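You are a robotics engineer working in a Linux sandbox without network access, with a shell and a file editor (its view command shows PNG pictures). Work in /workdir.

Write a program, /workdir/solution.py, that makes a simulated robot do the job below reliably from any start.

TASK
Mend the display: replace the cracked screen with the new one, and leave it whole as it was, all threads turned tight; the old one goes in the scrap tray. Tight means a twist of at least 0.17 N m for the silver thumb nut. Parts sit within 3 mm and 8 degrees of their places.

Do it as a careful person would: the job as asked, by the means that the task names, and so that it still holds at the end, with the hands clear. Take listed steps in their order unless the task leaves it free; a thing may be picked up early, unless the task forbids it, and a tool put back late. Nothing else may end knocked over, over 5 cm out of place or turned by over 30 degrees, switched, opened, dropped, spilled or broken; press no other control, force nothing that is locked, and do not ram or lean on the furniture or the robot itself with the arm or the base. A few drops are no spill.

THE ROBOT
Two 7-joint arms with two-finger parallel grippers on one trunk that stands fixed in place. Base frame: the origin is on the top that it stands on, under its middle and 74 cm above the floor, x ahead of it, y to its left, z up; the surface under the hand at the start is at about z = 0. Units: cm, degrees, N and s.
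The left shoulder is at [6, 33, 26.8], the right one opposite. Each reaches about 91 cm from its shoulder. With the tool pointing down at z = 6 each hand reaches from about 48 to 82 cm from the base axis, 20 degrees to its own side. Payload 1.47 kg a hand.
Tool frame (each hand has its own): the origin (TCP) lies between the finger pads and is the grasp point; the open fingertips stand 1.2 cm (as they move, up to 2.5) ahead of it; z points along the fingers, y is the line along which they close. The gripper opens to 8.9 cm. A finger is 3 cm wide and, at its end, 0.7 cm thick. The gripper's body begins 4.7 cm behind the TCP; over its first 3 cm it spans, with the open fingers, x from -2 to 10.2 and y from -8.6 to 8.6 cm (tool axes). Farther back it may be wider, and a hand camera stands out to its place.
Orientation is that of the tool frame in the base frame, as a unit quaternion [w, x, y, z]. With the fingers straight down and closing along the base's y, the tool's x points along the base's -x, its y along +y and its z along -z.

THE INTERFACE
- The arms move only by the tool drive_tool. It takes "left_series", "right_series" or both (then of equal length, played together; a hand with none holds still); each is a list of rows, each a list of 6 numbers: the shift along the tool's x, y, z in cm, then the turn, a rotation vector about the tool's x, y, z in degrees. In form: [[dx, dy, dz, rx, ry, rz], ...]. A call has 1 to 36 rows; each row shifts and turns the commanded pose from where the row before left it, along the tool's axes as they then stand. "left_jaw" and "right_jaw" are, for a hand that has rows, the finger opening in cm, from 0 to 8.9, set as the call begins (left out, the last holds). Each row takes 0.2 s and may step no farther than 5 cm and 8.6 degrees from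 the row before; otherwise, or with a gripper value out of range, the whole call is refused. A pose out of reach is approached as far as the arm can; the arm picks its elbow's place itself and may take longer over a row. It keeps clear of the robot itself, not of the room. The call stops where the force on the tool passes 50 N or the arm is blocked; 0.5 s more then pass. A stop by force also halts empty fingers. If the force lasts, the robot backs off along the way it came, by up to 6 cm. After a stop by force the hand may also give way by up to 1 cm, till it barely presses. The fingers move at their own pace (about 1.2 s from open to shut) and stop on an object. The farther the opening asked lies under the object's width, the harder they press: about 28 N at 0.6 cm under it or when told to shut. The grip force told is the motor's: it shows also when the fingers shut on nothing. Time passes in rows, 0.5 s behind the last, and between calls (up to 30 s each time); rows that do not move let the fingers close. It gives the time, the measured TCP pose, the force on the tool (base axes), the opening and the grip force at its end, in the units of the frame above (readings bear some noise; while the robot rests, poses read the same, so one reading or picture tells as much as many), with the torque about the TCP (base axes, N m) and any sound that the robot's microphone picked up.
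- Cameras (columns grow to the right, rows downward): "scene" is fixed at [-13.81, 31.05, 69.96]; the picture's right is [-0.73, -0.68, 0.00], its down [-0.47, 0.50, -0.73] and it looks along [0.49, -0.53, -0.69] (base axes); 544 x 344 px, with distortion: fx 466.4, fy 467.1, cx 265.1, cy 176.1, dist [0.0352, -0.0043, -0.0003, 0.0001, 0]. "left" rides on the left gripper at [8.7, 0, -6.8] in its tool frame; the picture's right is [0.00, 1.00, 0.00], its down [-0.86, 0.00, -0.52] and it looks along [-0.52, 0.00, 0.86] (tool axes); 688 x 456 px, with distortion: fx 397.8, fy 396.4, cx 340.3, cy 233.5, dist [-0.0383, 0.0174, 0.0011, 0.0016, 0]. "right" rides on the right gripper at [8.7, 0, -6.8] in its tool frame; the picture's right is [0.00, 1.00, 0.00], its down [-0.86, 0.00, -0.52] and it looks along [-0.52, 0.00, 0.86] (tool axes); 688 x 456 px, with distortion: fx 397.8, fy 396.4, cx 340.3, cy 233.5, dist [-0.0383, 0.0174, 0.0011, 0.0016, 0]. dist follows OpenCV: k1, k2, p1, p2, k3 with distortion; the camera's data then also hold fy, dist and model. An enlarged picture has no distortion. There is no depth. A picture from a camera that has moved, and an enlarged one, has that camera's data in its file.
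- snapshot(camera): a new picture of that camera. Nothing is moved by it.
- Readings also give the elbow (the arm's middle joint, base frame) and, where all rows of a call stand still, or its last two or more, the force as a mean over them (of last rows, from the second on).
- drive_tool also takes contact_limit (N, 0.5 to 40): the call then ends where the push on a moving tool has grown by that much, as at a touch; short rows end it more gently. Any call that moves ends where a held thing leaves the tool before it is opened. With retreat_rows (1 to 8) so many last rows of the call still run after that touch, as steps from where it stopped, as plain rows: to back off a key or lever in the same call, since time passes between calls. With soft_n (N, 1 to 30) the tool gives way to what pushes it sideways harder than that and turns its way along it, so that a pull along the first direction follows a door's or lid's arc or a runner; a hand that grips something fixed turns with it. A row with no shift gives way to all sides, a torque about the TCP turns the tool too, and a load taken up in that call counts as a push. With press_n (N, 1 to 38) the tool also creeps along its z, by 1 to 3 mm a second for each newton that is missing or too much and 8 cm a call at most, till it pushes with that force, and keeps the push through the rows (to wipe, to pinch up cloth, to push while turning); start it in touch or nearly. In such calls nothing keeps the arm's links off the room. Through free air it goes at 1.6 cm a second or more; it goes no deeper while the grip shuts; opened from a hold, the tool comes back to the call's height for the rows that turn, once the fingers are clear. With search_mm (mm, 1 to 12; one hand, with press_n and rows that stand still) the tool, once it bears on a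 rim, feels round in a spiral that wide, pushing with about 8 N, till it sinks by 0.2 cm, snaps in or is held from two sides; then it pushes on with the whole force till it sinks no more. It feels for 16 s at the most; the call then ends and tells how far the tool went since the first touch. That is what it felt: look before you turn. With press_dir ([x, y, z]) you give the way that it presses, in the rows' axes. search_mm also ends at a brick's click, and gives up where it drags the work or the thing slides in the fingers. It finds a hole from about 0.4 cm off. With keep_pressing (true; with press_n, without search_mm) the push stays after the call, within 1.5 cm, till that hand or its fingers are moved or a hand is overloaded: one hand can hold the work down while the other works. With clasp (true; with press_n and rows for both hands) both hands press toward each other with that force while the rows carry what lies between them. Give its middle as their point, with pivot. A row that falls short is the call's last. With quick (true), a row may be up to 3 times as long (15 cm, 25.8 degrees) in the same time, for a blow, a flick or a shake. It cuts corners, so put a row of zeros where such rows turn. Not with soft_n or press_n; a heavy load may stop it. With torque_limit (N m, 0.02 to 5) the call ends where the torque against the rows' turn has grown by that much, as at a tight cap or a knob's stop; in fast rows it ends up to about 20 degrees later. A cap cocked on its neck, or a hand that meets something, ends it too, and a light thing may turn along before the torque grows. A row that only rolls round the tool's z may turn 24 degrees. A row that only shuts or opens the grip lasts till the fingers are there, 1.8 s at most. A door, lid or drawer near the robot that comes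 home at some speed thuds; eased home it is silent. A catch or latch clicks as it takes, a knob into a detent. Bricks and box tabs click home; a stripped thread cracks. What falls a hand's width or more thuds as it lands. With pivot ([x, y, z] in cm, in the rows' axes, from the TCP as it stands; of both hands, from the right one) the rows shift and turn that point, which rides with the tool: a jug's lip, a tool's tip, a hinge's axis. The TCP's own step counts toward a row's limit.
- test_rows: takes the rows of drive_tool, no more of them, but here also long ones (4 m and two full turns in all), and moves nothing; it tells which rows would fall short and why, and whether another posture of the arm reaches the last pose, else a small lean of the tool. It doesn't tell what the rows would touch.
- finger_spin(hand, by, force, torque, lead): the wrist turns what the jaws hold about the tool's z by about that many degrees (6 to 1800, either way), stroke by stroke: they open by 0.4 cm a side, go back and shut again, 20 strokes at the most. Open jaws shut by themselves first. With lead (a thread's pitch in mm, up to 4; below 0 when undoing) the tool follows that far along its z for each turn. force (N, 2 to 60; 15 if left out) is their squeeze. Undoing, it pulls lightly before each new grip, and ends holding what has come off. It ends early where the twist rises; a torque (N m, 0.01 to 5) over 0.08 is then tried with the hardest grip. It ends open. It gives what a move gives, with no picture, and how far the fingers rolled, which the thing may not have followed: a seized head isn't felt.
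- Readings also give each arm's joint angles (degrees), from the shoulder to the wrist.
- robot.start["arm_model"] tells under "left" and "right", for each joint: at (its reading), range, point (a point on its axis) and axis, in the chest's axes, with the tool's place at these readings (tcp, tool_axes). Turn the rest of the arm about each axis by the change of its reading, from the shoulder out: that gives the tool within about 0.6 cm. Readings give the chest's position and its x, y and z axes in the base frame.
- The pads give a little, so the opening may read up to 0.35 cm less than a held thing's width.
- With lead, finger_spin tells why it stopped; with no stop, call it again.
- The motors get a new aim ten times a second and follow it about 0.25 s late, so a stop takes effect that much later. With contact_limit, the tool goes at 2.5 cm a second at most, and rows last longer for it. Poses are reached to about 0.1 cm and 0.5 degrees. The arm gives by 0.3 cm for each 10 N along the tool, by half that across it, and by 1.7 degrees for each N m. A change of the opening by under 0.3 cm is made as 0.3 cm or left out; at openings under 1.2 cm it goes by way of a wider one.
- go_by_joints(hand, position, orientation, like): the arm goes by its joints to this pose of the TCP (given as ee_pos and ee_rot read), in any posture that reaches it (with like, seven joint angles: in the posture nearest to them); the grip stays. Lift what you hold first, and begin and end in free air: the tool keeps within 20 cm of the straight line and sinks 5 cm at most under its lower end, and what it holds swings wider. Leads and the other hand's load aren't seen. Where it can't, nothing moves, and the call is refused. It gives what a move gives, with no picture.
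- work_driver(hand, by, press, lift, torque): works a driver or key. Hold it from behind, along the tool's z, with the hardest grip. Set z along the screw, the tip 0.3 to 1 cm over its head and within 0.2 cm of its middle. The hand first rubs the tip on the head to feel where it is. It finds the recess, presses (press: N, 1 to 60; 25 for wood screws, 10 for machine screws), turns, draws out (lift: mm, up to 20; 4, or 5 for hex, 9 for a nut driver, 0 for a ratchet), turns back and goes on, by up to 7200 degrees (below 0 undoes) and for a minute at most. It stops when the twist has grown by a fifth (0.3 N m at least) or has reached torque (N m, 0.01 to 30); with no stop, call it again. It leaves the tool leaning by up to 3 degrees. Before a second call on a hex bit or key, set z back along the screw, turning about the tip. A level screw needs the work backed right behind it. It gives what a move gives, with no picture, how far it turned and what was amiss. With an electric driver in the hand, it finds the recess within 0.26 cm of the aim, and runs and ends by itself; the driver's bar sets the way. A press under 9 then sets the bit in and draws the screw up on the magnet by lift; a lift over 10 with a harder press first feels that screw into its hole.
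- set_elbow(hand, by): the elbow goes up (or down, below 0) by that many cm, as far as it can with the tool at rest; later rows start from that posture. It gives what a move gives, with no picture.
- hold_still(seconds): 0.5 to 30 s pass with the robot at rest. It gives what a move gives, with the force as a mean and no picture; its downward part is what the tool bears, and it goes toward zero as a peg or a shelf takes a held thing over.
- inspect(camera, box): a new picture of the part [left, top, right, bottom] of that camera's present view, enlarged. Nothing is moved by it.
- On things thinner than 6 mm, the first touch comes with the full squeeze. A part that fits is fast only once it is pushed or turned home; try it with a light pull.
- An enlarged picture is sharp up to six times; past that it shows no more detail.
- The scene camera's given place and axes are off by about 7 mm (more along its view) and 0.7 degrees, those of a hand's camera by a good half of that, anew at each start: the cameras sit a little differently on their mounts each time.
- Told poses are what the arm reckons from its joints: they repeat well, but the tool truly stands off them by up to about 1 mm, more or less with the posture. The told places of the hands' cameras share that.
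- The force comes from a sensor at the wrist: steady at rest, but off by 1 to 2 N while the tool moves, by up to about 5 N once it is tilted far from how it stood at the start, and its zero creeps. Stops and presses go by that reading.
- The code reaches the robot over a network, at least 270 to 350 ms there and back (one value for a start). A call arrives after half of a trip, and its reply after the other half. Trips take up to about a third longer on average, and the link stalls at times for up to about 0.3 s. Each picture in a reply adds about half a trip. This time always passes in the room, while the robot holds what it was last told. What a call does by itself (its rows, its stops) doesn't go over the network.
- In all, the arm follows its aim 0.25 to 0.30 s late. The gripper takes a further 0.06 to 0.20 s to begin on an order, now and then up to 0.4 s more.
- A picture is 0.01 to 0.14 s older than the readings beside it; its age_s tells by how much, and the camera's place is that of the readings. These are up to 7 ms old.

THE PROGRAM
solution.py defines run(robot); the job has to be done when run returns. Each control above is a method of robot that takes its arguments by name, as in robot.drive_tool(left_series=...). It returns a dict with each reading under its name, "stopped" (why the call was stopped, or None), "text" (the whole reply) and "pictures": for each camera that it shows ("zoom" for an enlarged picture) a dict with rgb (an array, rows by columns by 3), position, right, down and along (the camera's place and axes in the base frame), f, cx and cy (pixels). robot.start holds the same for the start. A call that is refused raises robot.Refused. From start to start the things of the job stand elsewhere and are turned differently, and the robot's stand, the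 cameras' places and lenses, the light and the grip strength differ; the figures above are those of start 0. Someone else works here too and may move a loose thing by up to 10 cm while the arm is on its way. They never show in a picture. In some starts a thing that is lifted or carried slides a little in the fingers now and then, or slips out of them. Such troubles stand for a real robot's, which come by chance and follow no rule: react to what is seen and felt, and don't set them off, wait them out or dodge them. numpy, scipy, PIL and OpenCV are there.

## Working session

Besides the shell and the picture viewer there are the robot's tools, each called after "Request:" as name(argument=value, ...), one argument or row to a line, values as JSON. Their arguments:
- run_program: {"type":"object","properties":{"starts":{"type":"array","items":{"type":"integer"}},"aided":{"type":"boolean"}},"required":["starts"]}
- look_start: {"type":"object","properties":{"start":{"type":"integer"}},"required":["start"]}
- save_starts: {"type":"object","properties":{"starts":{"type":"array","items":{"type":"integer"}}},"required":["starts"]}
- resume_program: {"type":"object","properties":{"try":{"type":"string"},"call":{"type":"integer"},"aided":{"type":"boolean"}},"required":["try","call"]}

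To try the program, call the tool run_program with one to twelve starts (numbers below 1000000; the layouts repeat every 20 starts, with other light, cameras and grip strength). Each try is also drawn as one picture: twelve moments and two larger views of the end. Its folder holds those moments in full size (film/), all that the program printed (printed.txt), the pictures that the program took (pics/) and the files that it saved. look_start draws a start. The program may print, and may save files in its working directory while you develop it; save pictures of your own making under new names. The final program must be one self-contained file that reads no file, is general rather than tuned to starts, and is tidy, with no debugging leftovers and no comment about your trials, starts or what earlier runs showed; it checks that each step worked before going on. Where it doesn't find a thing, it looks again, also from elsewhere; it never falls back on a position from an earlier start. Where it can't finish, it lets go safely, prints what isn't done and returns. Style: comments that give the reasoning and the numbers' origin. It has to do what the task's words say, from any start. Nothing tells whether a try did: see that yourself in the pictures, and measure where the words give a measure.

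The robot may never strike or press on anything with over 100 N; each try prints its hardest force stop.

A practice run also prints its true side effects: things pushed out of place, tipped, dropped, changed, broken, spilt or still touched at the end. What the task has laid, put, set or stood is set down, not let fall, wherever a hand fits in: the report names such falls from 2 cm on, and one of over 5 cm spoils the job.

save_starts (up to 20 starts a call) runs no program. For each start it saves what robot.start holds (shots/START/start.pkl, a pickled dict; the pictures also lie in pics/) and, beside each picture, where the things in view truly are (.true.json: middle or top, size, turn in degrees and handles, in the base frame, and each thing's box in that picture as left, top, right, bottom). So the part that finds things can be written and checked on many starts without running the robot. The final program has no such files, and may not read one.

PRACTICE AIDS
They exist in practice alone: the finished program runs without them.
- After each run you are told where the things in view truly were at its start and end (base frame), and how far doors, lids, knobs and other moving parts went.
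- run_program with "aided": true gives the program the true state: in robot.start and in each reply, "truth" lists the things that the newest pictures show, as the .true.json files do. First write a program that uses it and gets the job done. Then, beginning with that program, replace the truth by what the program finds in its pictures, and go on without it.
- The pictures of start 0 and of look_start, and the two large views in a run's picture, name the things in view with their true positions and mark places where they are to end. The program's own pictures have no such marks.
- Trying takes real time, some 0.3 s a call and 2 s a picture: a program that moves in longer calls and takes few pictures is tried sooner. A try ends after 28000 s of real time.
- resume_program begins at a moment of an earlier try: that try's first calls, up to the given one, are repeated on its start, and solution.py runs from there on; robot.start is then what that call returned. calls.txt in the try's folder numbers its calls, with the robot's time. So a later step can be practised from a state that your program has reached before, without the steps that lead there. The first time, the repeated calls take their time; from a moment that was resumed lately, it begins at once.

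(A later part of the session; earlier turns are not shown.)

View /workdir/w/a.png

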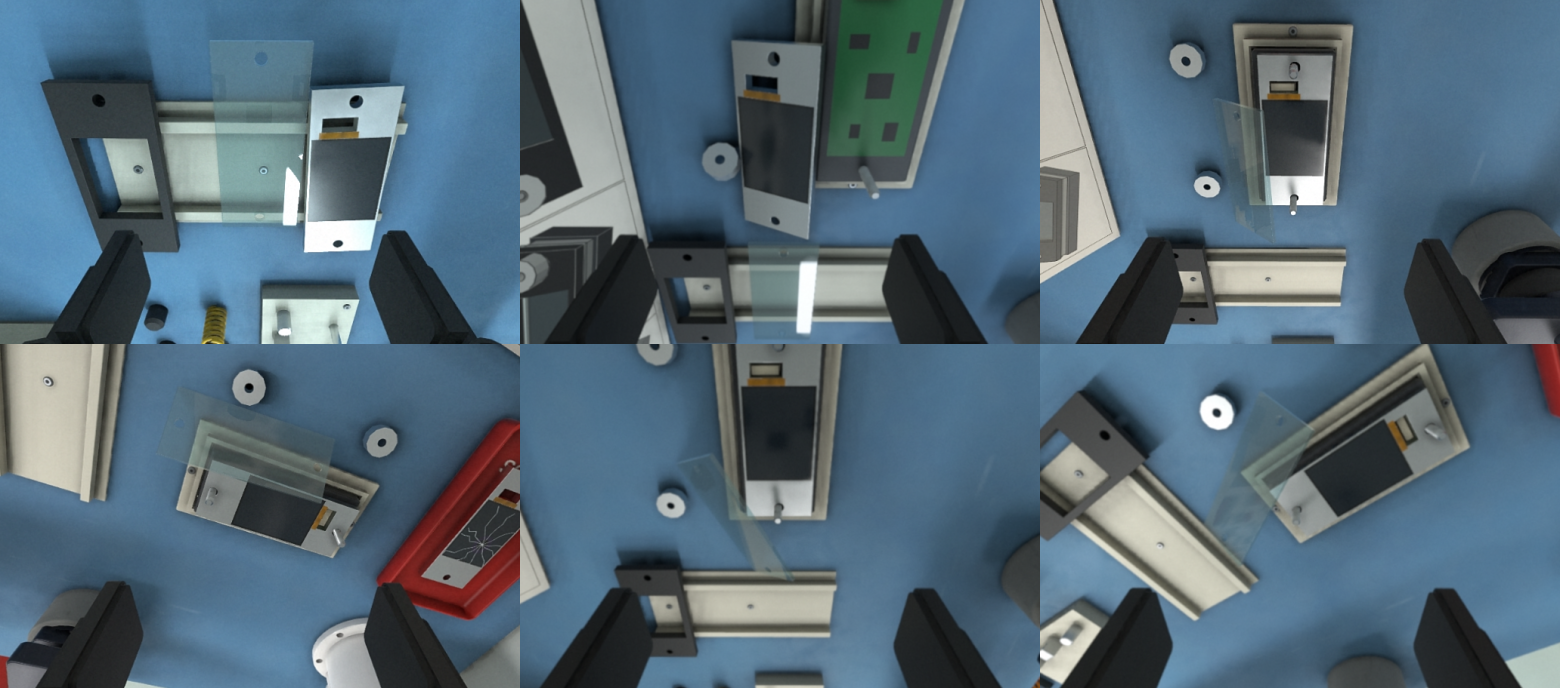

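```bash
cd /workdir/w; ls -la; wc -l p*.py; cat build.sh; cat p1_core.py
```

```text
total 8604
drwxr-xr-x 2 agent agent    4096 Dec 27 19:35 .
drwxr-xr-x 7 agent agent    4096 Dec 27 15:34 ..
-rw-r--r-- 1 agent agent 1313271 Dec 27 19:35 a.png
-rw-r--r-- 1 agent agent    7359 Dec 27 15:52 aided1.py
-rw-r--r-- 1 agent agent    8738 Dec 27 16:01 aided2.py
-rw-r--r-- 1 agent agent   12840 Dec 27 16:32 aided3.py
-rw-r--r-- 1 agent agent 1359814 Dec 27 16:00 b.png
-rw-r--r-- 1 agent agent     408 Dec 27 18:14 build.sh
-rw-r--r-- 1 agent agent    5438 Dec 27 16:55 cal.pkl
-rw-r--r-- 1 agent agent     442 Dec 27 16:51 data.py
-rw-r--r-- 1 agent agent    2617 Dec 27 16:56 dev.py
-rw-r--r-- 1 agent agent    1972 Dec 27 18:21 dev2.py
-rw-r--r-- 1 agent agent     233 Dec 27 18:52 ev.sh
-rw-r--r-- 1 agent agent    2598 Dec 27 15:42 kin.py
-rw-r--r-- 1 agent agent    1632 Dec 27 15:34 lib0.py
-rw-r--r-- 1 agent agent    2750 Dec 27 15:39 lib1.py
-rw-r--r-- 1 agent agent    4383 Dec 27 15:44 lib2.py
-rw-r--r-- 1 agent agent 2760131 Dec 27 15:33 m0.png
-rw-r--r-- 1 agent agent 2887817 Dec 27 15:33 m1.png
-rw-r--r-- 1 agent agent     441 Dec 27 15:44 mont.py
-rw-r--r-- 1 agent agent     211 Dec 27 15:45 p.sh
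-rw-r--r-- 1 agent agent   18344 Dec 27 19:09 p1_core.py
-rw-r--r-- 1 agent agent    4990 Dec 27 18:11 p2_shapes.py
-rw-r--r-- 1 agent agent    9748 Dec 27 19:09 p3_arm.py
-rw-r--r-- 1 agent agent   39476 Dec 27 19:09 p4_job.py
-rw-r--r-- 1 agent agent   28179 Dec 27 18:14 p4_old.py
-rw-r--r-- 1 agent agent   36861 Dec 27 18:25 p4_v2.py
-rw-r--r-- 1 agent agent    6483 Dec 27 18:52 p9_debug.py
-rw-r--r-- 1 agent agent    2353 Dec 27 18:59 resume.py
-rw-r--r-- 1 agent agent   82274 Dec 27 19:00 s1.py
-rw-r--r-- 1 agent agent   61094 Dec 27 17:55 sol_020.py
-rw-r--r-- 1 agent agent     158 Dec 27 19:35 st.py
-rw-r--r-- 1 agent agent     648 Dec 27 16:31 sum.py
-rw-r--r-- 1 agent agent     244 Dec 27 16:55 t0.py
-rw-r--r-- 1 agent agent     449 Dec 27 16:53 t1.py
-rw-r--r-- 1 agent agent     394 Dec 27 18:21 t10.py
-rw-r--r-- 1 agent agent     732 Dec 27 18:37 t11.py
-rw-r--r-- 1 agent agent     673 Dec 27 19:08 t12.py
-rw-r--r-- 1 agent agent     289 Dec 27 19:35 t13.py
-rw-r--r-- 1 agent agent    1049 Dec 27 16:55 t2.py
-rw-r--r-- 1 agent agent     683 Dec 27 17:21 t3.py
-rw-r--r-- 1 agent agent     773 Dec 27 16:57 t4.py
-rw-r--r-- 1 agent agent    1664 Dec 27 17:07 t5.py
-rw-r--r-- 1 agent agent    1179 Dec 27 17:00 t6.py
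-rw-r--r-- 1 agent agent     476 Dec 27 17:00 t7.py
-rw-r--r-- 1 agent agent    1289 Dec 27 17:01 t8.py
-rw-r--r-- 1 agent agent    1076 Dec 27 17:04 t9.py
-rw-r--r-- 1 agent agent    2058 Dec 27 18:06 x1.py
-rw-r--r-- 1 agent agent     969 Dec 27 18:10 x2.py
   371 p1_core.py
   104 p2_shapes.py
   198 p3_arm.py
   748 p4_job.py
   564 p4_old.py
   705 p4_v2.py
   105 p9_debug.py
  2795 total
# usage: sh build.sh            -> final ;  sh build.sh "SEED=1; MAX_DROPS=0; DROP={}" -> dev
cd /workdir/w; cat p1_core.py p2_shapes.py p3_arm.py p4_job.py > ../solution.py
if [ -n "$1" ]; then cat p9_debug.py >> ../solution.py; echo "$1" >> ../solution.py; fi
python -c "import ast;ast.parse(open('/workdir/solution.py').read())"; python -m pyflakes ../solution.py 2>/dev/null | head; wc -l ../solution.py
import contextlib
import itertools
import re

import cv2
import numpy as np
from scipy.optimize import least_squares
from scipy.spatial.transform import Rotation

UP = np.array([0.0, 0.0, 1.0])


# ---------------------------------------------------------------- poses

def frame(pose):
    """Axes (as columns) of one or many poses [x, y, z, yaw, pitch, roll]."""
    pose = np.asarray(pose)
    angles = np.radians(np.moveaxis(pose[..., 3:], -1, 0))
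    (ca, cb, cc), (sa, sb, sc) = np.cos(angles), np.sin(angles)
    cells = [ca * cb, ca * sb * sc - sa * cc, ca * sb * cc + sa * sc,
             sa * cb, sa * sb * sc + ca * cc, sa * sb * cc - ca * sc,
             -sb, cb * sc, cb * cc]
    return np.stack(cells, -1).reshape(pose.shape[:-1] + (3, 3))


def pose_of(place, axes):
    return np.r_[place, Rotation.from_matrix(axes).as_euler("ZYX", degrees=True)]


def flat(x, y, z, yaw):
    return np.array([x, y, z, yaw, 0.0, 0.0])


def shifted(pose, by):
    """The pose changed by [along, across, up, yaw, pitch, roll]; by may hold many changes."""
    by = np.asarray(by, float)
    if by.shape[-1] < 6:
        by = np.r_[by, np.zeros(6 - len(by))]
    c, s = np.cos(np.radians(pose[3])), np.sin(np.radians(pose[3]))
    out = pose + by
    out[..., 0] = pose[0] + c * by[..., 0] - s * by[..., 1]
    out[..., 1] = pose[1] + s * by[..., 0] + c * by[..., 1]
    return out


def to_base(pose, points):
    return np.asarray(points, float) @ frame(pose).T + pose[:3]


def to_own(pose, points):
    return (np.asarray(points, float) - pose[:3]) @ frame(pose)


def tilt(pose):
    return np.degrees(np.arccos(np.clip(frame(pose)[2, 2], -1, 1)))


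def wrap(angle, period=360.0):
    return (angle + period / 2) % period - period / 2


def apart(a, b):
    return float(np.hypot(a[0] - b[0], a[1] - b[1]))


def fingertip(opening):
    """How far the fingertips stand ahead of the TCP. The fingers swing on 5.5 cm links:
    1.28 cm when open, 2.6 cm when shut, as felt against the table."""
    return np.sqrt(5.5 ** 2 - (opening / 2 - 0.9) ** 2) - 2.92


# ---------------------------------------------------------------- shapes

TABLE, DARK, LIGHT, WARM, GREENISH, PLAIN = range(6)


class Shape:
    """A thing as the camera knows it: points on its edges and patches of its colours.
    Its origin is the middle of its underside and its x runs along its length.
    A match of at least sure counts as the thing; clutter in its place stays below that."""

    def __init__(self, length, width, height, sure):
        self.size = np.array([length, width, height])
        self.sure = sure
        self.edges = np.zeros((0, 7))     # x, y, z, outward x, outward y, wall, shade
        self.patches = np.zeros((0, 4))   # x, y, z, colour class

    def _add(self, xy, outward, z, wall, shade):
        rest = np.tile([wall, shade], (len(xy), 1))
        self.edges = np.vstack([self.edges, np.c_[xy, np.full(len(xy), z), outward, rest]])
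        return self

    def box(self, x0, x1, y0, y1, z, wall=0.0, shade=0, hollow=False, sides="xXyY", count=24):
        """A rectangle at height z, with count points a side. A wall of that depth hangs from it,
        whose foot is the outline when it faces the camera. Shade is 1 where the outward side
        is known to be the brighter and -1 where it is the darker."""
        for side in sides:
            lo, hi = (y0, y1) if side in "xX" else (x0, x1)
            run = np.linspace(lo, hi, count + 2)[1:-1]
            at = np.full(len(run), {"x": x0, "X": x1, "y": y0, "Y": y1}[side])
            sign = (1 if side.isupper() else -1) * (-1 if hollow else 1)
            xy, outward = (np.c_[at, run], [sign, 0]) if side in "xX" else (np.c_[run, at], [0, sign])
            self._add(xy, np.tile(outward, (len(run), 1)), z, wall, shade)
        return self

    def ring(self, x, radius, z, wall=0.0, shade=0, count=12):
        turn = np.arange(count) * 2 * np.pi / count
        outward = np.c_[np.cos(turn), np.sin(turn)]
        return self._add(outward * radius + [x, 0], outward, z, wall, shade)

    def paint(self, colour, xs, ys, z):
        self.patches = np.vstack([self.patches, [(x, y, z, colour) for x in xs for y in ys]])
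        return self

    def outline(self, eye, pick=slice(None)):
        """Edge points and the directions of their edges as seen from eye (own axes, one or many)."""
        edges = self.edges[pick]
        outward = np.c_[edges[:, 3:5], np.zeros(len(edges))]
        facing = eye @ outward.T > (edges[:, :3] * outward).sum(1)
        return edges[:, :3] - (facing * edges[:, 5])[..., None] * UP, np.cross(UP, outward)


# ---------------------------------------------------------------- pictures

class View:
    """One picture of a hand camera, undistorted, with the fingers masked out."""

    BINS = 8

    def __init__(self, picture, tcp, tool, opening, lens):
        self.lens = lens
        self.focal = np.array([picture["f"], picture.get("fy", picture["f"])])
        self.centre = np.array([picture["cx"], picture["cy"]])
        matrix = np.array([[self.focal[0], 0, self.centre[0]], [0, self.focal[1], self.centre[1]], [0, 0, 1]])
        dist = np.array(picture.get("dist", np.zeros(5)), float)
        rgb = np.asarray(picture["rgb"], np.float32)
        self.rgb = cv2.undistort(rgb, matrix, dist)
        self.told_place = np.array(picture["position"], float)
        told_axes = np.array([picture["right"], picture["down"], picture["along"]]).T
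        self.told_axes = Rotation.from_matrix(told_axes).as_matrix()
        clear = (cv2.undistort(np.ones(rgb.shape[:2], np.float32), matrix, dist) > 0.99).astype(np.uint8)
        tip = fingertip(opening)
        for side in (-1, 1):
            # A finger is 3 cm wide and 0.7 cm thick at its end and thickens toward its links.
            corners = [(x, side * (opening / 2 + y), z) for x in (-1.5, 1.5)
                       for y, z in ((0, tip - 0.1), (0.6, tip - 0.1), (0, -4.5), (1.4, -4.5), (1.0, tip - 2.0))]
            pixels = self.project(tcp + np.array(corners) @ tool.T)
            cv2.fillConvexPoly(clear, cv2.convexHull(np.int32(np.round(pixels))), 0)
        self.clear = cv2.erode(clear, np.ones((5, 5), np.uint8), borderValue=0)
        self.smooth = cv2.GaussianBlur(self.rgb, (0, 0), 0.8)
        self._maps = {}

    def camera(self, error=None):
        """True place and axes: the told ones, corrected by the mount's error."""
        error = self.lens.error if error is None else error
        turn = Rotation.from_rotvec(np.radians(error[3:])).as_matrix()
        return self.told_place + self.told_axes @ error[:3], self.told_axes @ turn

    def project(self, points, error=None):
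        place, axes = self.camera(error)
        seen = (points - place) @ axes
        return seen[..., :2] / np.maximum(seen[..., 2:], 0.5) * self.focal + self.centre

    @staticmethod
    def sample(image, pixels):
        pixels = np.asarray(pixels, np.float32)
        grid = pixels if pixels.ndim == 3 else pixels[None]
        found = cv2.remap(image, grid, None, cv2.INTER_LINEAR)
        return found if pixels.ndim == 3 else found[0]

    def colours(self):
        """Per pixel and colour class, how much the pixel looks like it, from 0 to 1."""
        tone, level = tone_and_level(cv2.GaussianBlur(self.rgb, (0, 0), 1.5))
        off = np.linalg.norm(tone - self.lens.table_tone, axis=-1) / np.linalg.norm(self.lens.table_tone)
        table = np.clip((0.6 - off) / 0.3, 0, 1)
        warm = np.clip((tone[..., 0] - 0.15) / 0.25, 0, 1)
        dark = np.clip((1.05 - level / self.lens.table_level) / 0.35, 0, 1)
        rest = (1 - table) * (1 - warm)
        # The window makes whatever lies behind it 2 to 4 % greener; the circuit board is far greener.
        green = tone[..., 1] - self.lens.table_tone[1]
        greenish = np.clip(green / 0.05, 0, 1) * (green < 0.15)
        return np.float32([table, rest * dark, rest * (1 - dark), warm, greenish, 1 - greenish])

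    def edge_strength(self):
        """Per direction, a soft 0..1 measure of an edge; 4 grey levels a pixel count half,
        which is well over the grain and under the clear window's faint outline."""
        soft = cv2.GaussianBlur(self.rgb, (0, 0), 1.2)
        gx, gy = (cv2.Sobel(soft, cv2.CV_32F, *d, scale=1 / 8) for d in ((1, 0), (0, 1)))
        xx, yy, xy = (gx * gx).sum(-1), (gy * gy).sum(-1), (gx * gy).sum(-1)
        power = np.hypot(xx - yy, 2 * xy)
        angle = np.arctan2(2 * xy, xx - yy) / 2
        ridge = power >= 0.55 * cv2.dilate(power, np.ones((3, 3), np.uint8))
        strength = power / (power + 4.0 ** 2) * ridge * self.clear
        return np.float32([strength * np.clip(1.6 - np.abs(wrap(angle - k * np.pi / self.BINS, np.pi))
                                              * self.BINS / np.pi, 0, 1) for k in range(self.BINS)])

    def maps(self, reach):
        """Edge and colour maps that forgive a miss of about reach pixels, stacked for lookups."""
        reach = int(np.clip(round(reach), 1, 24))
        if not self._maps:
            self._maps[0] = self.edge_strength(), self.colours()
        if reach not in self._maps:
            edges, colours = self._maps[0]
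            disc = cv2.getStructuringElement(cv2.MORPH_ELLIPSE, (reach // 2 * 2 + 1,) * 2)
            layers = [cv2.GaussianBlur(cv2.dilate(e, disc), (0, 0), 0.3 + reach / 3) for e in edges]
            layers += [cv2.GaussianBlur(c, (0, 0), reach / 2) for c in colours]
            # What is hidden or out of the picture speaks neither for nor against a pose.
            self._maps = {0: self._maps[0], reach: np.where(self.clear, np.float32(layers), np.float32(0.35))}
        return self._maps[reach]

    def score(self, shape, poses, slack):
        """How well each of many poses matches, when edges may be missed by about slack cm."""
        place, axes = self.camera()
        maps = self.maps(slack * self.focal[0] / np.linalg.norm(np.median(poses[:, :3], 0) - place))
        rows, columns = maps.shape[1:]
        pick = np.linspace(0, len(shape.edges) - 1, min(len(shape.edges), 72)).astype(int)

        def look_up(seen, layer):
            depth = np.maximum(seen[..., 2], 0.5)
            u = np.clip(seen[..., 0] / depth * self.focal[0] + self.centre[0] + 0.5, 0, columns - 1)
            v = np.clip(seen[..., 1] / depth * self.focal[1] + self.centre[1] + 0.5, 0, rows - 1)
            return maps[layer, v.astype(np.int32), u.astype(np.int32)].mean(1)

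        scores = []
        for batch in np.array_split(poses, len(poses) // 2000 + 1):
            own = frame(batch)
            turn = np.float32(own.transpose(0, 2, 1) @ axes)
            origin = np.float32((batch[:, :3] - place) @ axes)[:, None]
            points, run = shape.outline(((place - batch[:, :3])[:, None] @ own)[:, 0], pick)
            seen, run = np.float32(points) @ turn + origin, np.float32(run) @ turn
            du, dv = (run[..., k] * seen[..., 2] - seen[..., k] * run[..., 2] for k in (0, 1))
            layer = np.rint(np.arctan2(du, -dv) * (self.BINS / np.pi)).astype(np.int32) % self.BINS
            score = look_up(seen, layer)
            if len(shape.patches):
                seen = np.float32(shape.patches[:, :3]) @ turn + origin
                score = 0.6 * score + 0.4 * look_up(seen, self.BINS + shape.patches[:, 3].astype(int))
            scores.append(score)
        return np.concatenate(scores)

    def colour_match(self, shape, pose):
        """For each of the shape's colour patches that can be seen, how well it has its colour."""
        pixels = self.project(to_base(pose, shape.patches[:, :3]))
        maps = self.maps(3)[self.BINS:]
        found = [self.sample(maps[int(colour)], [pixel])[0] for pixel, colour in zip(pixels, shape.patches[:, 3])]
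        return np.array(found)[self.sample(self.clear, pixels) > 0]

    def match(self, shape, pose, reach, error=None):
        """Seeks each edge point of the shape across its edge, up to reach pixels off. Gives the
        visible points (own axes), where they were seen, the directions sought in and a weight."""
        points, run = shape.outline(to_own(pose, self.camera(error)[0]))
        at, ahead, beside = (self.project(to_base(pose, points + 0.01 * d), error) for d in (0, run, np.cross(run, UP)))
        run = (ahead - at) / np.maximum(np.linalg.norm(ahead - at, axis=1, keepdims=True), 1e-9)
        across = np.c_[-run[:, 1], run[:, 0]]
        across *= np.where(((beside - at) * across).sum(1, keepdims=True) < 0, -1, 1)
        steps = np.arange(-reach - 1.0, reach + 1.1, 0.5)
        line = at[:, None] + steps[:, None] * across[:, None]
        profile = sum(self.sample(self.smooth, line + k * run[:, None]) for k in (-1.5, 0, 1.5)) / 3
        slope = profile[:, 2:] - profile[:, :-2]
        shade = shape.edges[:, 6:7]
        strength = np.linalg.norm(slope, axis=2) * (shade * slope.sum(2) >= 0)
        before, peak, after = strength[:, :-2], strength[:, 1:-1], strength[:, 2:]
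        offsets = steps[2:-2]
        is_peak = (peak >= before) & (peak > after) & (peak > 2.5)
        best = np.argmax(is_peak * np.sqrt(peak) * np.exp(-(offsets / reach) ** 2), 1)
        before, peak, after, is_peak = (a[np.arange(len(best)), best] for a in (before, peak, after, is_peak))
        offset = offsets[best] + 0.25 * (before - after) / np.minimum(before - 2 * peak + after, -1e-6)
        visible = self.sample(self.clear, at) > 0
        weight = is_peak * peak / (peak + 4.0)
        return points[visible], (at + offset[:, None] * across)[visible], across[visible], weight[visible]


def tone_and_level(rgb):
    """Hue and saturation as two numbers that shade hardly changes, and the grey level."""
    level = rgb.mean(-1)
    tone = np.stack([rgb[..., 0] - rgb[..., 2], rgb[..., 1] - (rgb[..., 0] + rgb[..., 2]) / 2], -1)
    return tone / (level[..., None] + 20), level


class Lens:
    """What is learnt about one hand camera: its mount's error and how the table looks in it."""

    def __init__(self):
        self.error = np.zeros(6)
        self.table_tone = None
        self.table_level = None

    def learn_table(self, view):
        """The table fills most of a picture from above, so its colour is the commonest."""
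        tone, level = tone_and_level(view.smooth[view.clear > 0][::7])
        counts, xs, ys = np.histogram2d(tone[:, 0], tone[:, 1], 40, [[-1.5, 1.5]] * 2)
        counts[18:22, 18:22] = 0    # greys: the leaflet, the floor and the robot
        i, j = np.unravel_index(np.argmax(cv2.blur(counts, (3, 3))), counts.shape)
        near = np.linalg.norm(tone - [xs[i:i + 2].mean(), ys[j:j + 2].mean()], axis=1) < 0.15
        self.table_tone, self.table_level = np.median(tone[near], 0), np.median(level[near])


# ---------------------------------------------------------------- finding things

def search(views, shape, guess, spread, settle=None):
    """The best matching pose within guess +- spread: random poses, then ever finer rounds about
    the best of them. settle gives many poses their heights and tells which of them can be."""
    rng = np.random.default_rng(0)
    spread = np.array(spread, float)
    length, width, _ = shape.size
    # The change of each number that moves the outline by about 1 cm.
    unit = np.array([1, 1, 1.5, np.degrees(2 / length), np.degrees(3 / length), np.degrees(3 / width)])
    slack = float(np.clip((spread / unit).max() / 3, 0.1, 0.5))
    count = int(np.clip(3 * np.prod(1 + 2 * spread / unit / slack), 1500, 500000))
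    changes = rng.uniform(-1, 1, (count, 6)) * spread
    while True:
        poses = shifted(guess, changes)
        if settle is not None:
            poses[:, 2], keep = settle(poses)
            poses, changes = poses[keep], changes[keep]
        if not len(poses):
            return None
        order = np.argsort(-sum(view.score(shape, poses, slack) for view in views))
        if slack < 0.07:
            return poses[order[0]]
        best = changes[order[:int(np.clip(len(order) / 40, 40, 2500))]]
        noise = rng.normal(size=(16, len(best), 6)) * unit * slack * 0.45
        noise[0] = 0
        changes = np.clip(best + noise, -spread, spread).reshape(-1, 6)
        slack *= 0.6


def refine(views, shape, pose, spread, lens=None):
    """Fits the pose to the edges in the views to a fraction of a pixel; with lens, that camera's
    mount too. Gives the pose and the share of the outline that was seen where it should be."""
    spreads = np.r_[spread, np.full(6, 0.4 if lens else 0)]
    free = spreads > 0

    def unpack(x):
        change = np.zeros(12)
        change[free] = x
        return shifted(pose, change[:6]), lens.error + change[6:] if lens else None

    def misses(x, matches):
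        at, error = unpack(x)
        return np.concatenate([((view.project(to_base(at, points), error) - seen) * across).sum(1)
                               for view, (points, seen, across, _) in zip(views, matches)])

    x = np.zeros(free.sum())
    prior = np.diag(spreads[free] ** -2.0)
    for reach in (4, 3, 2, 2):
        at, error = unpack(x)
        matches = [view.match(shape, at, reach, error) for view in views]
        weight = np.concatenate([found[3] for found in matches])
        for _ in range(3):
            miss = misses(x, matches)
            slopes = np.array([(misses(x + 1e-3 * e, matches) - miss) / 1e-3 for e in np.eye(len(x))])
            trust = weight / (1 + (miss / (0.35 * reach)) ** 2) ** 2
            x -= np.linalg.solve((slopes * trust) @ slopes.T + prior, (slopes * trust) @ miss + prior @ x)
    hits = np.sum((weight > 0) & (np.abs(misses(x, matches)) < 1.5))
    at, error = unpack(x)
    if lens:
        lens.error = error
    # A thing that is more than half hidden can't get a full share.
    return at, hits / max(len(weight), 0.5 * len(shape.edges) * len(views))


def locate(views, shape, guess, spread, settle=None):
    """Pose of a thing within guess +- spread, and from 0 to 1 how well edges and colours match."""
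    pose = search(views, shape, guess, spread, settle)
    if pose is None:
        return guess, 0.0
    pose, share = refine(views, shape, pose, spread)
    if not len(shape.patches):
        return pose, share
    colours = np.concatenate([view.colour_match(shape, pose) for view in views])
    return pose, np.sqrt(share * colours.sum() / max(len(colours), 1))
```

```bash
cd /workdir/w; cat p2_shapes.py p3_arm.py
```

```text
# ---------------------------------------------------------------- the things
# Sizes in cm, measured on the things themselves in rectified pictures.

STUD_X, STUD_TOP = 5.6, 5.1


def nut_shape():
    # A twelve-sided nut, 2.4 across its corners and 2.32 across its flats.
    shape = Shape(2.32, 2.32, 1.5, sure=0.85).ring(0, 1.185, 1.5, count=36).ring(0, 0.32, 1.5, shade=1)
    return shape.paint(LIGHT, (-0.6, 0.6), (-0.6, 0.6), 1.5)


class TumbledNut(Shape):
    """The nut from any side: a head of 2.4 by 1.0 on a hub of 1.4 by 0.5. It is nearly round,
    so its outline turns with the eye and changes only with the eye's height."""

    def __init__(self):
        super().__init__(2.32, 2.32, 1.5, sure=0.7)

        def arc(radius, z, span, count):
            turn = np.radians(np.linspace(-span, span, count))
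            return [(radius * c, radius * s, z, -s, c, 0) for c, s in zip(np.cos(turn), np.sin(turn))]

        def flanks(radius, *heights):
            return [(0.07 * radius, side * radius, z, 0, 0, 1) for side in (-1, 1) for z in heights]

        head, hub = flanks(1.18, 0.7, 0.85, 1.0, 1.15, 1.3), flanks(0.7, 0.12, 0.25, 0.38)
        above = arc(1.18, 1.5, 172, 24) + arc(0.32, 1.5, 160, 9) + arc(1.18, 0.5, 75, 12) + head
        below = arc(1.18, 0.5, 130, 17) + arc(0.32, 0, 160, 9) + arc(1.18, 1.5, 75, 12) + head
        outlines = below + arc(0.7, 0, 167, 14) + hub, above + arc(0.7, 0, 70, 7) + hub, above
        self.outlines = np.array([np.resize(outline, (68, 6)) for outline in outlines])
        self.edges = np.zeros((68, 7))
        self.paint(LIGHT, (-0.55, 0.55), (-0.55, 0.55), 1.0)

    def outline(self, eye, pick=slice(None)):
        # From more than 25 degrees above, the head hides the hub.
        band = np.digitize(np.degrees(np.arctan2(eye[..., 2] - 1.0, np.hypot(eye[..., 0], eye[..., 1]))), [0, 25])
        toward = np.degrees(np.arctan2(eye[..., 1], eye[..., 0]))[..., None] * [0, 0, 0, 1, 0, 0]
        edges, turn = self.outlines[band][..., pick, :], frame(toward).swapaxes(-1, -2)
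        return edges[..., :3] @ turn, edges[..., 3:] @ turn


def bezel_shape():
    shape = Shape(13.2, 6.0, 0.8, sure=0.6).box(-6.6, 6.6, -3, 3, 0.8, wall=0.8, shade=1)
    shape.box(-3.2, 3.2, -2.3, 2.3, 0.8, wall=0.8, hollow=True, count=12)
    shape.ring(-STUD_X, 0.35, 0.8).ring(STUD_X, 0.35, 0.8)
    return shape.paint(DARK, (-6.1, -5, -3.8, 3.8, 5, 6.1), (-2.4, -1.5, 1.5, 2.4), 0.8)


def window_shape():
    shape = Shape(13.0, 5.6, 0.4, sure=0.58).box(-6.5, 6.5, -2.8, 2.8, 0.4, wall=0.4, count=30)
    shape.ring(-STUD_X, 0.35, 0.4).ring(STUD_X, 0.35, 0.4)
    for colour, x, y in ((GREENISH, 6.1, 2.4), (PLAIN, 7.0, 3.3)):
        shape.paint(colour, np.linspace(-5, 5, 6), (-y, y), 0.4).paint(colour, (-x, x), (-1.5, 1.5), 0.4)
    return shape


def screen_shape():
    # The slot for the board's plug and the orange flex beside it lie at the screen's -x end.
    # Its frame's sides and bevel mirror the table, so only the top face counts.
    shape = Shape(12.8, 5.2, 0.8, sure=0.75).box(-6.39, 6.39, -2.58, 2.58, 0.8)
    shape.box(-3.3, 3.3, -2.4, 2.4, 0.8, shade=1, sides="xX", count=16)
    shape.box(-4.65, -3.8, -1.8, 0.2, 0.8, shade=1, sides="x", count=6)
    shape.ring(-STUD_X, 0.37, 0.8, count=8).ring(STUD_X, 0.37, 0.8, count=8)
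    shape.paint(LIGHT, (-5.6, 4, 5.6), (-1.6, 1.6), 0.8).paint(DARK, (-2.5, 0), (-1.5, 1.5), 0.8)
    return shape.paint(WARM, (-3.53,), (-1.5, -1, -0.5, 0), 0.8)


def studs_shape():
    # Studs 0.6 thick with a tip of 0.4; only the 0.9 cm that stays clear of the bezel is used.
    shape = Shape(2 * STUD_X, 2 * STUD_X, STUD_TOP, sure=0.6)
    for x in (-STUD_X, STUD_X):
        shape.ring(x, 0.2, STUD_TOP)
        for z in (4.4, 4.6, 4.8):
            shape.box(x - 0.05, x + 0.05, -0.3, 0.3, z, sides="yY", count=2)
    return shape


def closed_shape():
    """The display with both nuts on. Their tops are the sharpest marks on the bench."""
    shape = Shape(13.2, 6.0, 5.7, sure=0.7)
    for x in (-STUD_X, STUD_X):
        shape.ring(x, 1.185, 5.7, count=36).paint(LIGHT, (x - 0.6, x + 0.6), (-0.5, 0.5), 5.7)
    shape.box(-3.2, 3.2, -2.3, 2.3, 4.2, count=6).paint(DARK, (-6, -4, 4, 6), (-2.3, 2.3), 4.2)
    return shape.paint(TABLE, (-11, 11), (-3, 3), 0).paint(TABLE, (-5, 5), (-8, 8), 0)


def rack_shape():
    shape = Shape(20, 10, 1.2, sure=0.6).box(-10, 10, -5, 5, 0.3, wall=0.3, shade=-1)
    for y in (-3.6, 3.6):
        shape.box(-10, 10, y - 0.4, y + 0.4, 1.2, sides="yY", count=12)
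    return shape.paint(LIGHT, (-9.5, -2, 2, 6, 9), (-3.6, 0, 3.6), 0.8).paint(TABLE, (-1, 4, 9), (-7, 7), 0)


def tray_shape():
    shape = Shape(19, 12, 2.2, sure=0.6).box(-9.5, 9.5, -6, 6, 2.2, wall=2.2)
    return shape.paint(WARM, (-9, -4, 4, 9), (-5.6, 5.6), 2.2)


NUT, BEZEL, WINDOW, SCREEN = nut_shape(), bezel_shape(), window_shape(), screen_shape()
STUDS, CLOSED, RACK, TRAY = studs_shape(), closed_shape(), rack_shape(), tray_shape()
TUMBLED_NUT = TumbledNut()


# ---------------------------------------------------------------- the arms

FLIP = np.diag([-1.0, 1.0, -1.0])    # a hand that takes a thing from above, in that thing's axes
STILL = [0.0] * 6


class Trouble(Exception):
    """A step went wrong in a way that a new attempt may put right."""


class GiveUp(Exception):
    """The job can't be finished."""


def down(yaw, lean=0.0):
    """Tool axes with the fingers down and the hand's camera looking toward yaw; lean lifts the camera's side."""
    return frame(np.array([0, 0, 0, yaw, lean, 0])) @ FLIP


def heading(axes):
    """The yaw of tool axes. The wrist turns from -60 to 300 degrees, and not across that seam."""
    return 120 + wrap(np.degrees(np.arctan2(-axes[0, 1], axes[1, 1])) - 120)


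def turn_between(a, b):
    """The rotation vector from axes a to axes b, in a's axes and in degrees."""
    return Rotation.from_matrix(a.T @ b).as_rotvec(degrees=True)


class Arm:
    """One arm. Rows are relative, so it keeps track of the pose that it has commanded."""

    def __init__(self, robot, hand, swivel):
        self.robot, self.hand = robot, hand
        self.swivel = swivel    # the third joint's angle that keeps the elbow up and out of the way
        self.model = {key: np.array(value) for key, value in robot.start["arm_model"][hand].items()}
        self.reply, self.ended = robot.start, None    # the last readings, and why the last rows ended early
        self.place, self.axes = self.measured()
        self.lens = Lens()

    def read(self, name):
        return np.array(self.reply[f"{self.hand}_{name}"], float)

    def measured(self):
        return self.read("ee_pos"), Rotation.from_quat(np.roll(self.read("ee_rot"), -1)).as_matrix()

    def opening(self):
        return float(self.read("grip_width"))

    def look(self):
        picture = self.robot.snapshot(camera=self.hand)["pictures"][self.hand]
        return View(picture, *self.measured(), self.opening(), self.lens)

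    def forward(self, joints):
        """The tool's place and axes at these joint angles."""
        turns = Rotation.from_rotvec(self.model["axis"] * (joints - self.model["at"])[:, None], degrees=True)
        place, axes = self.model["tcp"], self.model["tool_axes"].T
        for point, turn in zip(self.model["point"][::-1], turns.as_matrix()[::-1]):
            place, axes = point + turn @ (place - point), turn @ axes
        chest = np.array(self.robot.start["chest axes"]).T
        return self.robot.start["chest position"] + chest @ place, chest @ axes

    def joints_for(self, place, axes):
        """Joint angles for a pose with the elbow up, or None where that is out of reach."""
        def miss(joints):
            at, facing = self.forward(joints)
            return np.r_[at - place, turn_between(facing, axes), joints[2] - self.swivel]

        low, high = (self.model["range"] + [2, -2]).T
        # The first and the last joint both turn about the vertical, and the arms mirror each other.
        guess = self.read("joint angles")
        guess[6] = guess[0] + (heading(axes) - 180) * (1 if self.hand == "left" else -1)
        fit = least_squares(miss, np.clip(guess, low + 1, high - 1), bounds=(low, high))
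        return fit.x if np.abs(fit.fun).max() < 0.05 else None

    def reaches(self, place, axes):
        """Whether the pose is in reach with 1 cm to spare, since a stretched arm follows badly."""
        return self.joints_for(place + self.outward(place), axes) is not None

    def cheapest(self, options):
        """Of options (cost, place, axes), the pose of the cheapest that is in reach, or None."""
        poses = (option[1:] for option in sorted(options, key=lambda option: option[0]))
        return next((pose for pose in itertools.islice(poses, 300) if self.reaches(*pose)), None)

    def outward(self, place):
        away = (place - self.model["point"][0]) * [1, 1, 0]
        return away / np.linalg.norm(away)

    def swing(self, joints, place=None, axes=None):
        """Goes by the joints, through free air, to their pose or to the given one in that posture."""
        if place is None:
            place, axes = self.forward(np.array(joints))
        self.reply = self.robot.go_by_joints(
            hand=self.hand, position=place.tolist(), like=[float(angle) for angle in joints],
            orientation=np.roll(Rotation.from_matrix(axes).as_quat(), 1).tolist())
        self.place, self.axes = place, axes

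    def drive(self, rows, jaw=None, **options):
        """Plays rows and tells whether a touch or a twist ended them early."""
        options[f"{self.hand}_series"] = np.asarray(rows, float).tolist()
        if jaw is not None:
            options[f"{self.hand}_jaw"] = float(jaw)
        self.reply = self.robot.drive_tool(**options)
        stopped = self.ended = self.reply["stopped"]
        for row in rows:
            self.place = self.place + self.axes @ row[:3]
            self.axes = self.axes @ Rotation.from_rotvec(row[3:], degrees=True).as_matrix()
        if stopped:
            # The hand gives way for a moment after a stop; where it comes to rest is the new command.
            self.reply = self.robot.drive_tool(**{f"{self.hand}_series": [STILL] * 2})
        # Poses are reached to 0.1 cm and 0.5 degrees. A greater miss means the command has changed.
        place, axes = self.measured()
        miss, twist = np.abs(place - self.place), np.linalg.norm(turn_between(axes, self.axes))
        self.place = np.where(miss > (0.07 if stopped else [0.25, 0.25, 0.1]), place, self.place)
        self.axes = axes if twist > 0.8 else self.axes
        if stopped and "left the tool" in stopped:
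            raise Trouble("it slipped out of the fingers")
        if stopped and not {"contact_limit", "torque_limit", "press_n"} & set(options):
            raise Trouble(stopped)
        if not stopped and "press_n" not in options and (miss.max() > 0.8 or twist > 5):
            raise Trouble("the arm fell short of its aim")
        return bool(stopped)

    def follow(self, poses, jaw=None, **options):
        """Drives through poses (place, axes) that lie one row apart."""
        poses = [(self.place, self.axes)] + list(poses)
        rows = [np.r_[a.T @ (q - p), turn_between(a, b)] for (p, a), (q, b) in zip(poses, poses[1:])]
        return any(self.drive(rows[first:first + 36], jaw, **options) for first in range(0, len(rows), 36))

    def move(self, place, axes=None, jaw=None, step=3.0, **options):
        """Goes straight to a pose, by step cm and at most 7 degrees a row."""
        axes = self.axes if axes is None else axes
        return self.follow(line((self.place, self.axes), (np.array(place, float), axes), step), jaw, **options)

    def rise(self, height):
        if self.place[2] < height - 0.3:
            self.move([*self.place[:2], height])

    def hover(self, place, axes, jaw=None):
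        """Goes up and over to a pose above everything on the bench, and lifts the elbow if it has sagged."""
        place = np.array(place, float)
        self.rise(min(place[2], HOVER))
        self.move(place, axes, jaw)
        if abs(self.read("joint angles")[2] - self.swivel) > 5:
            joints = self.joints_for(place, axes)
            if joints is not None:
                self.swing(joints, place, axes)

    def look_round(self, point, height, yaws):
        """Views of a point from several sides, from as near to it as the arm reaches."""
        views = []
        for axes in map(down, yaws):
            # The camera looks 31 degrees ahead, so from high up it stands back to keep the point in the middle.
            place = np.array([*point[:2], height]) + axes[:, 0] * 0.5 * (height - HOVER)
            places = [at for at in (place - back * self.outward(place) for back in (0, 3, 6, 9)) if self.reaches(at, axes)]
            try:
                if places:
                    self.hover(places[0], axes, 8.9)
                    views.append(self.look())
            except Trouble:
                continue
        return views

    def grip(self, opening):
        self.drive([STILL], opening)

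    def weight(self):
        """The downward force on the tool at rest."""
        self.drive([STILL] * 4)
        return -self.read("mean force")[2]

    def spin(self, degrees, sink=0.0, jaw=None, **options):
        """Sets the fingers, then rolls about them (clockwise from above) while sinking by so many cm."""
        count = int(np.ceil(max(abs(degrees), 1) / 24))
        rows = [STILL] * (jaw is not None) + [[0, 0, sink / count, 0, 0, degrees / count]] * count
        return self.drive(rows, jaw, **options)

    def free_roll(self):
        """How far the hand can roll back and on from here, in whole steps of 15 degrees."""
        limits = []
        for way in (-1, 1):
            count = int((150 + way * self.read("joint angles")[6]) // 15)
            rows = [[0, 0, 0, 0, 0, 15 * way]] * (count + 1)
            short = re.search(r"fall short: row (\d+)", self.robot.test_rows(**{f"{self.hand}_series": rows})["text"])
            limits.append(15 * way * (min(count, int(short.group(1)) - 2) if short else count))
        return limits


def line(start, end, step):
    """Poses (place, axes) along a straight way, step cm and at most 7 degrees apart."""
    shift, yaw = end[0] - start[0], heading(end[1]) - heading(start[1])
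    lean = turn_between(frame(flat(0, 0, 0, yaw)) @ start[1], end[1])
    count = int(np.ceil(max(np.linalg.norm(shift) / step, (abs(yaw) + np.linalg.norm(lean)) / 7, 1)))
    return [(start[0] + part * shift,
             frame(flat(0, 0, 0, part * yaw)) @ start[1] @ Rotation.from_rotvec(part * lean, degrees=True).as_matrix())
            for part in np.arange(1, count + 1) / count]
```

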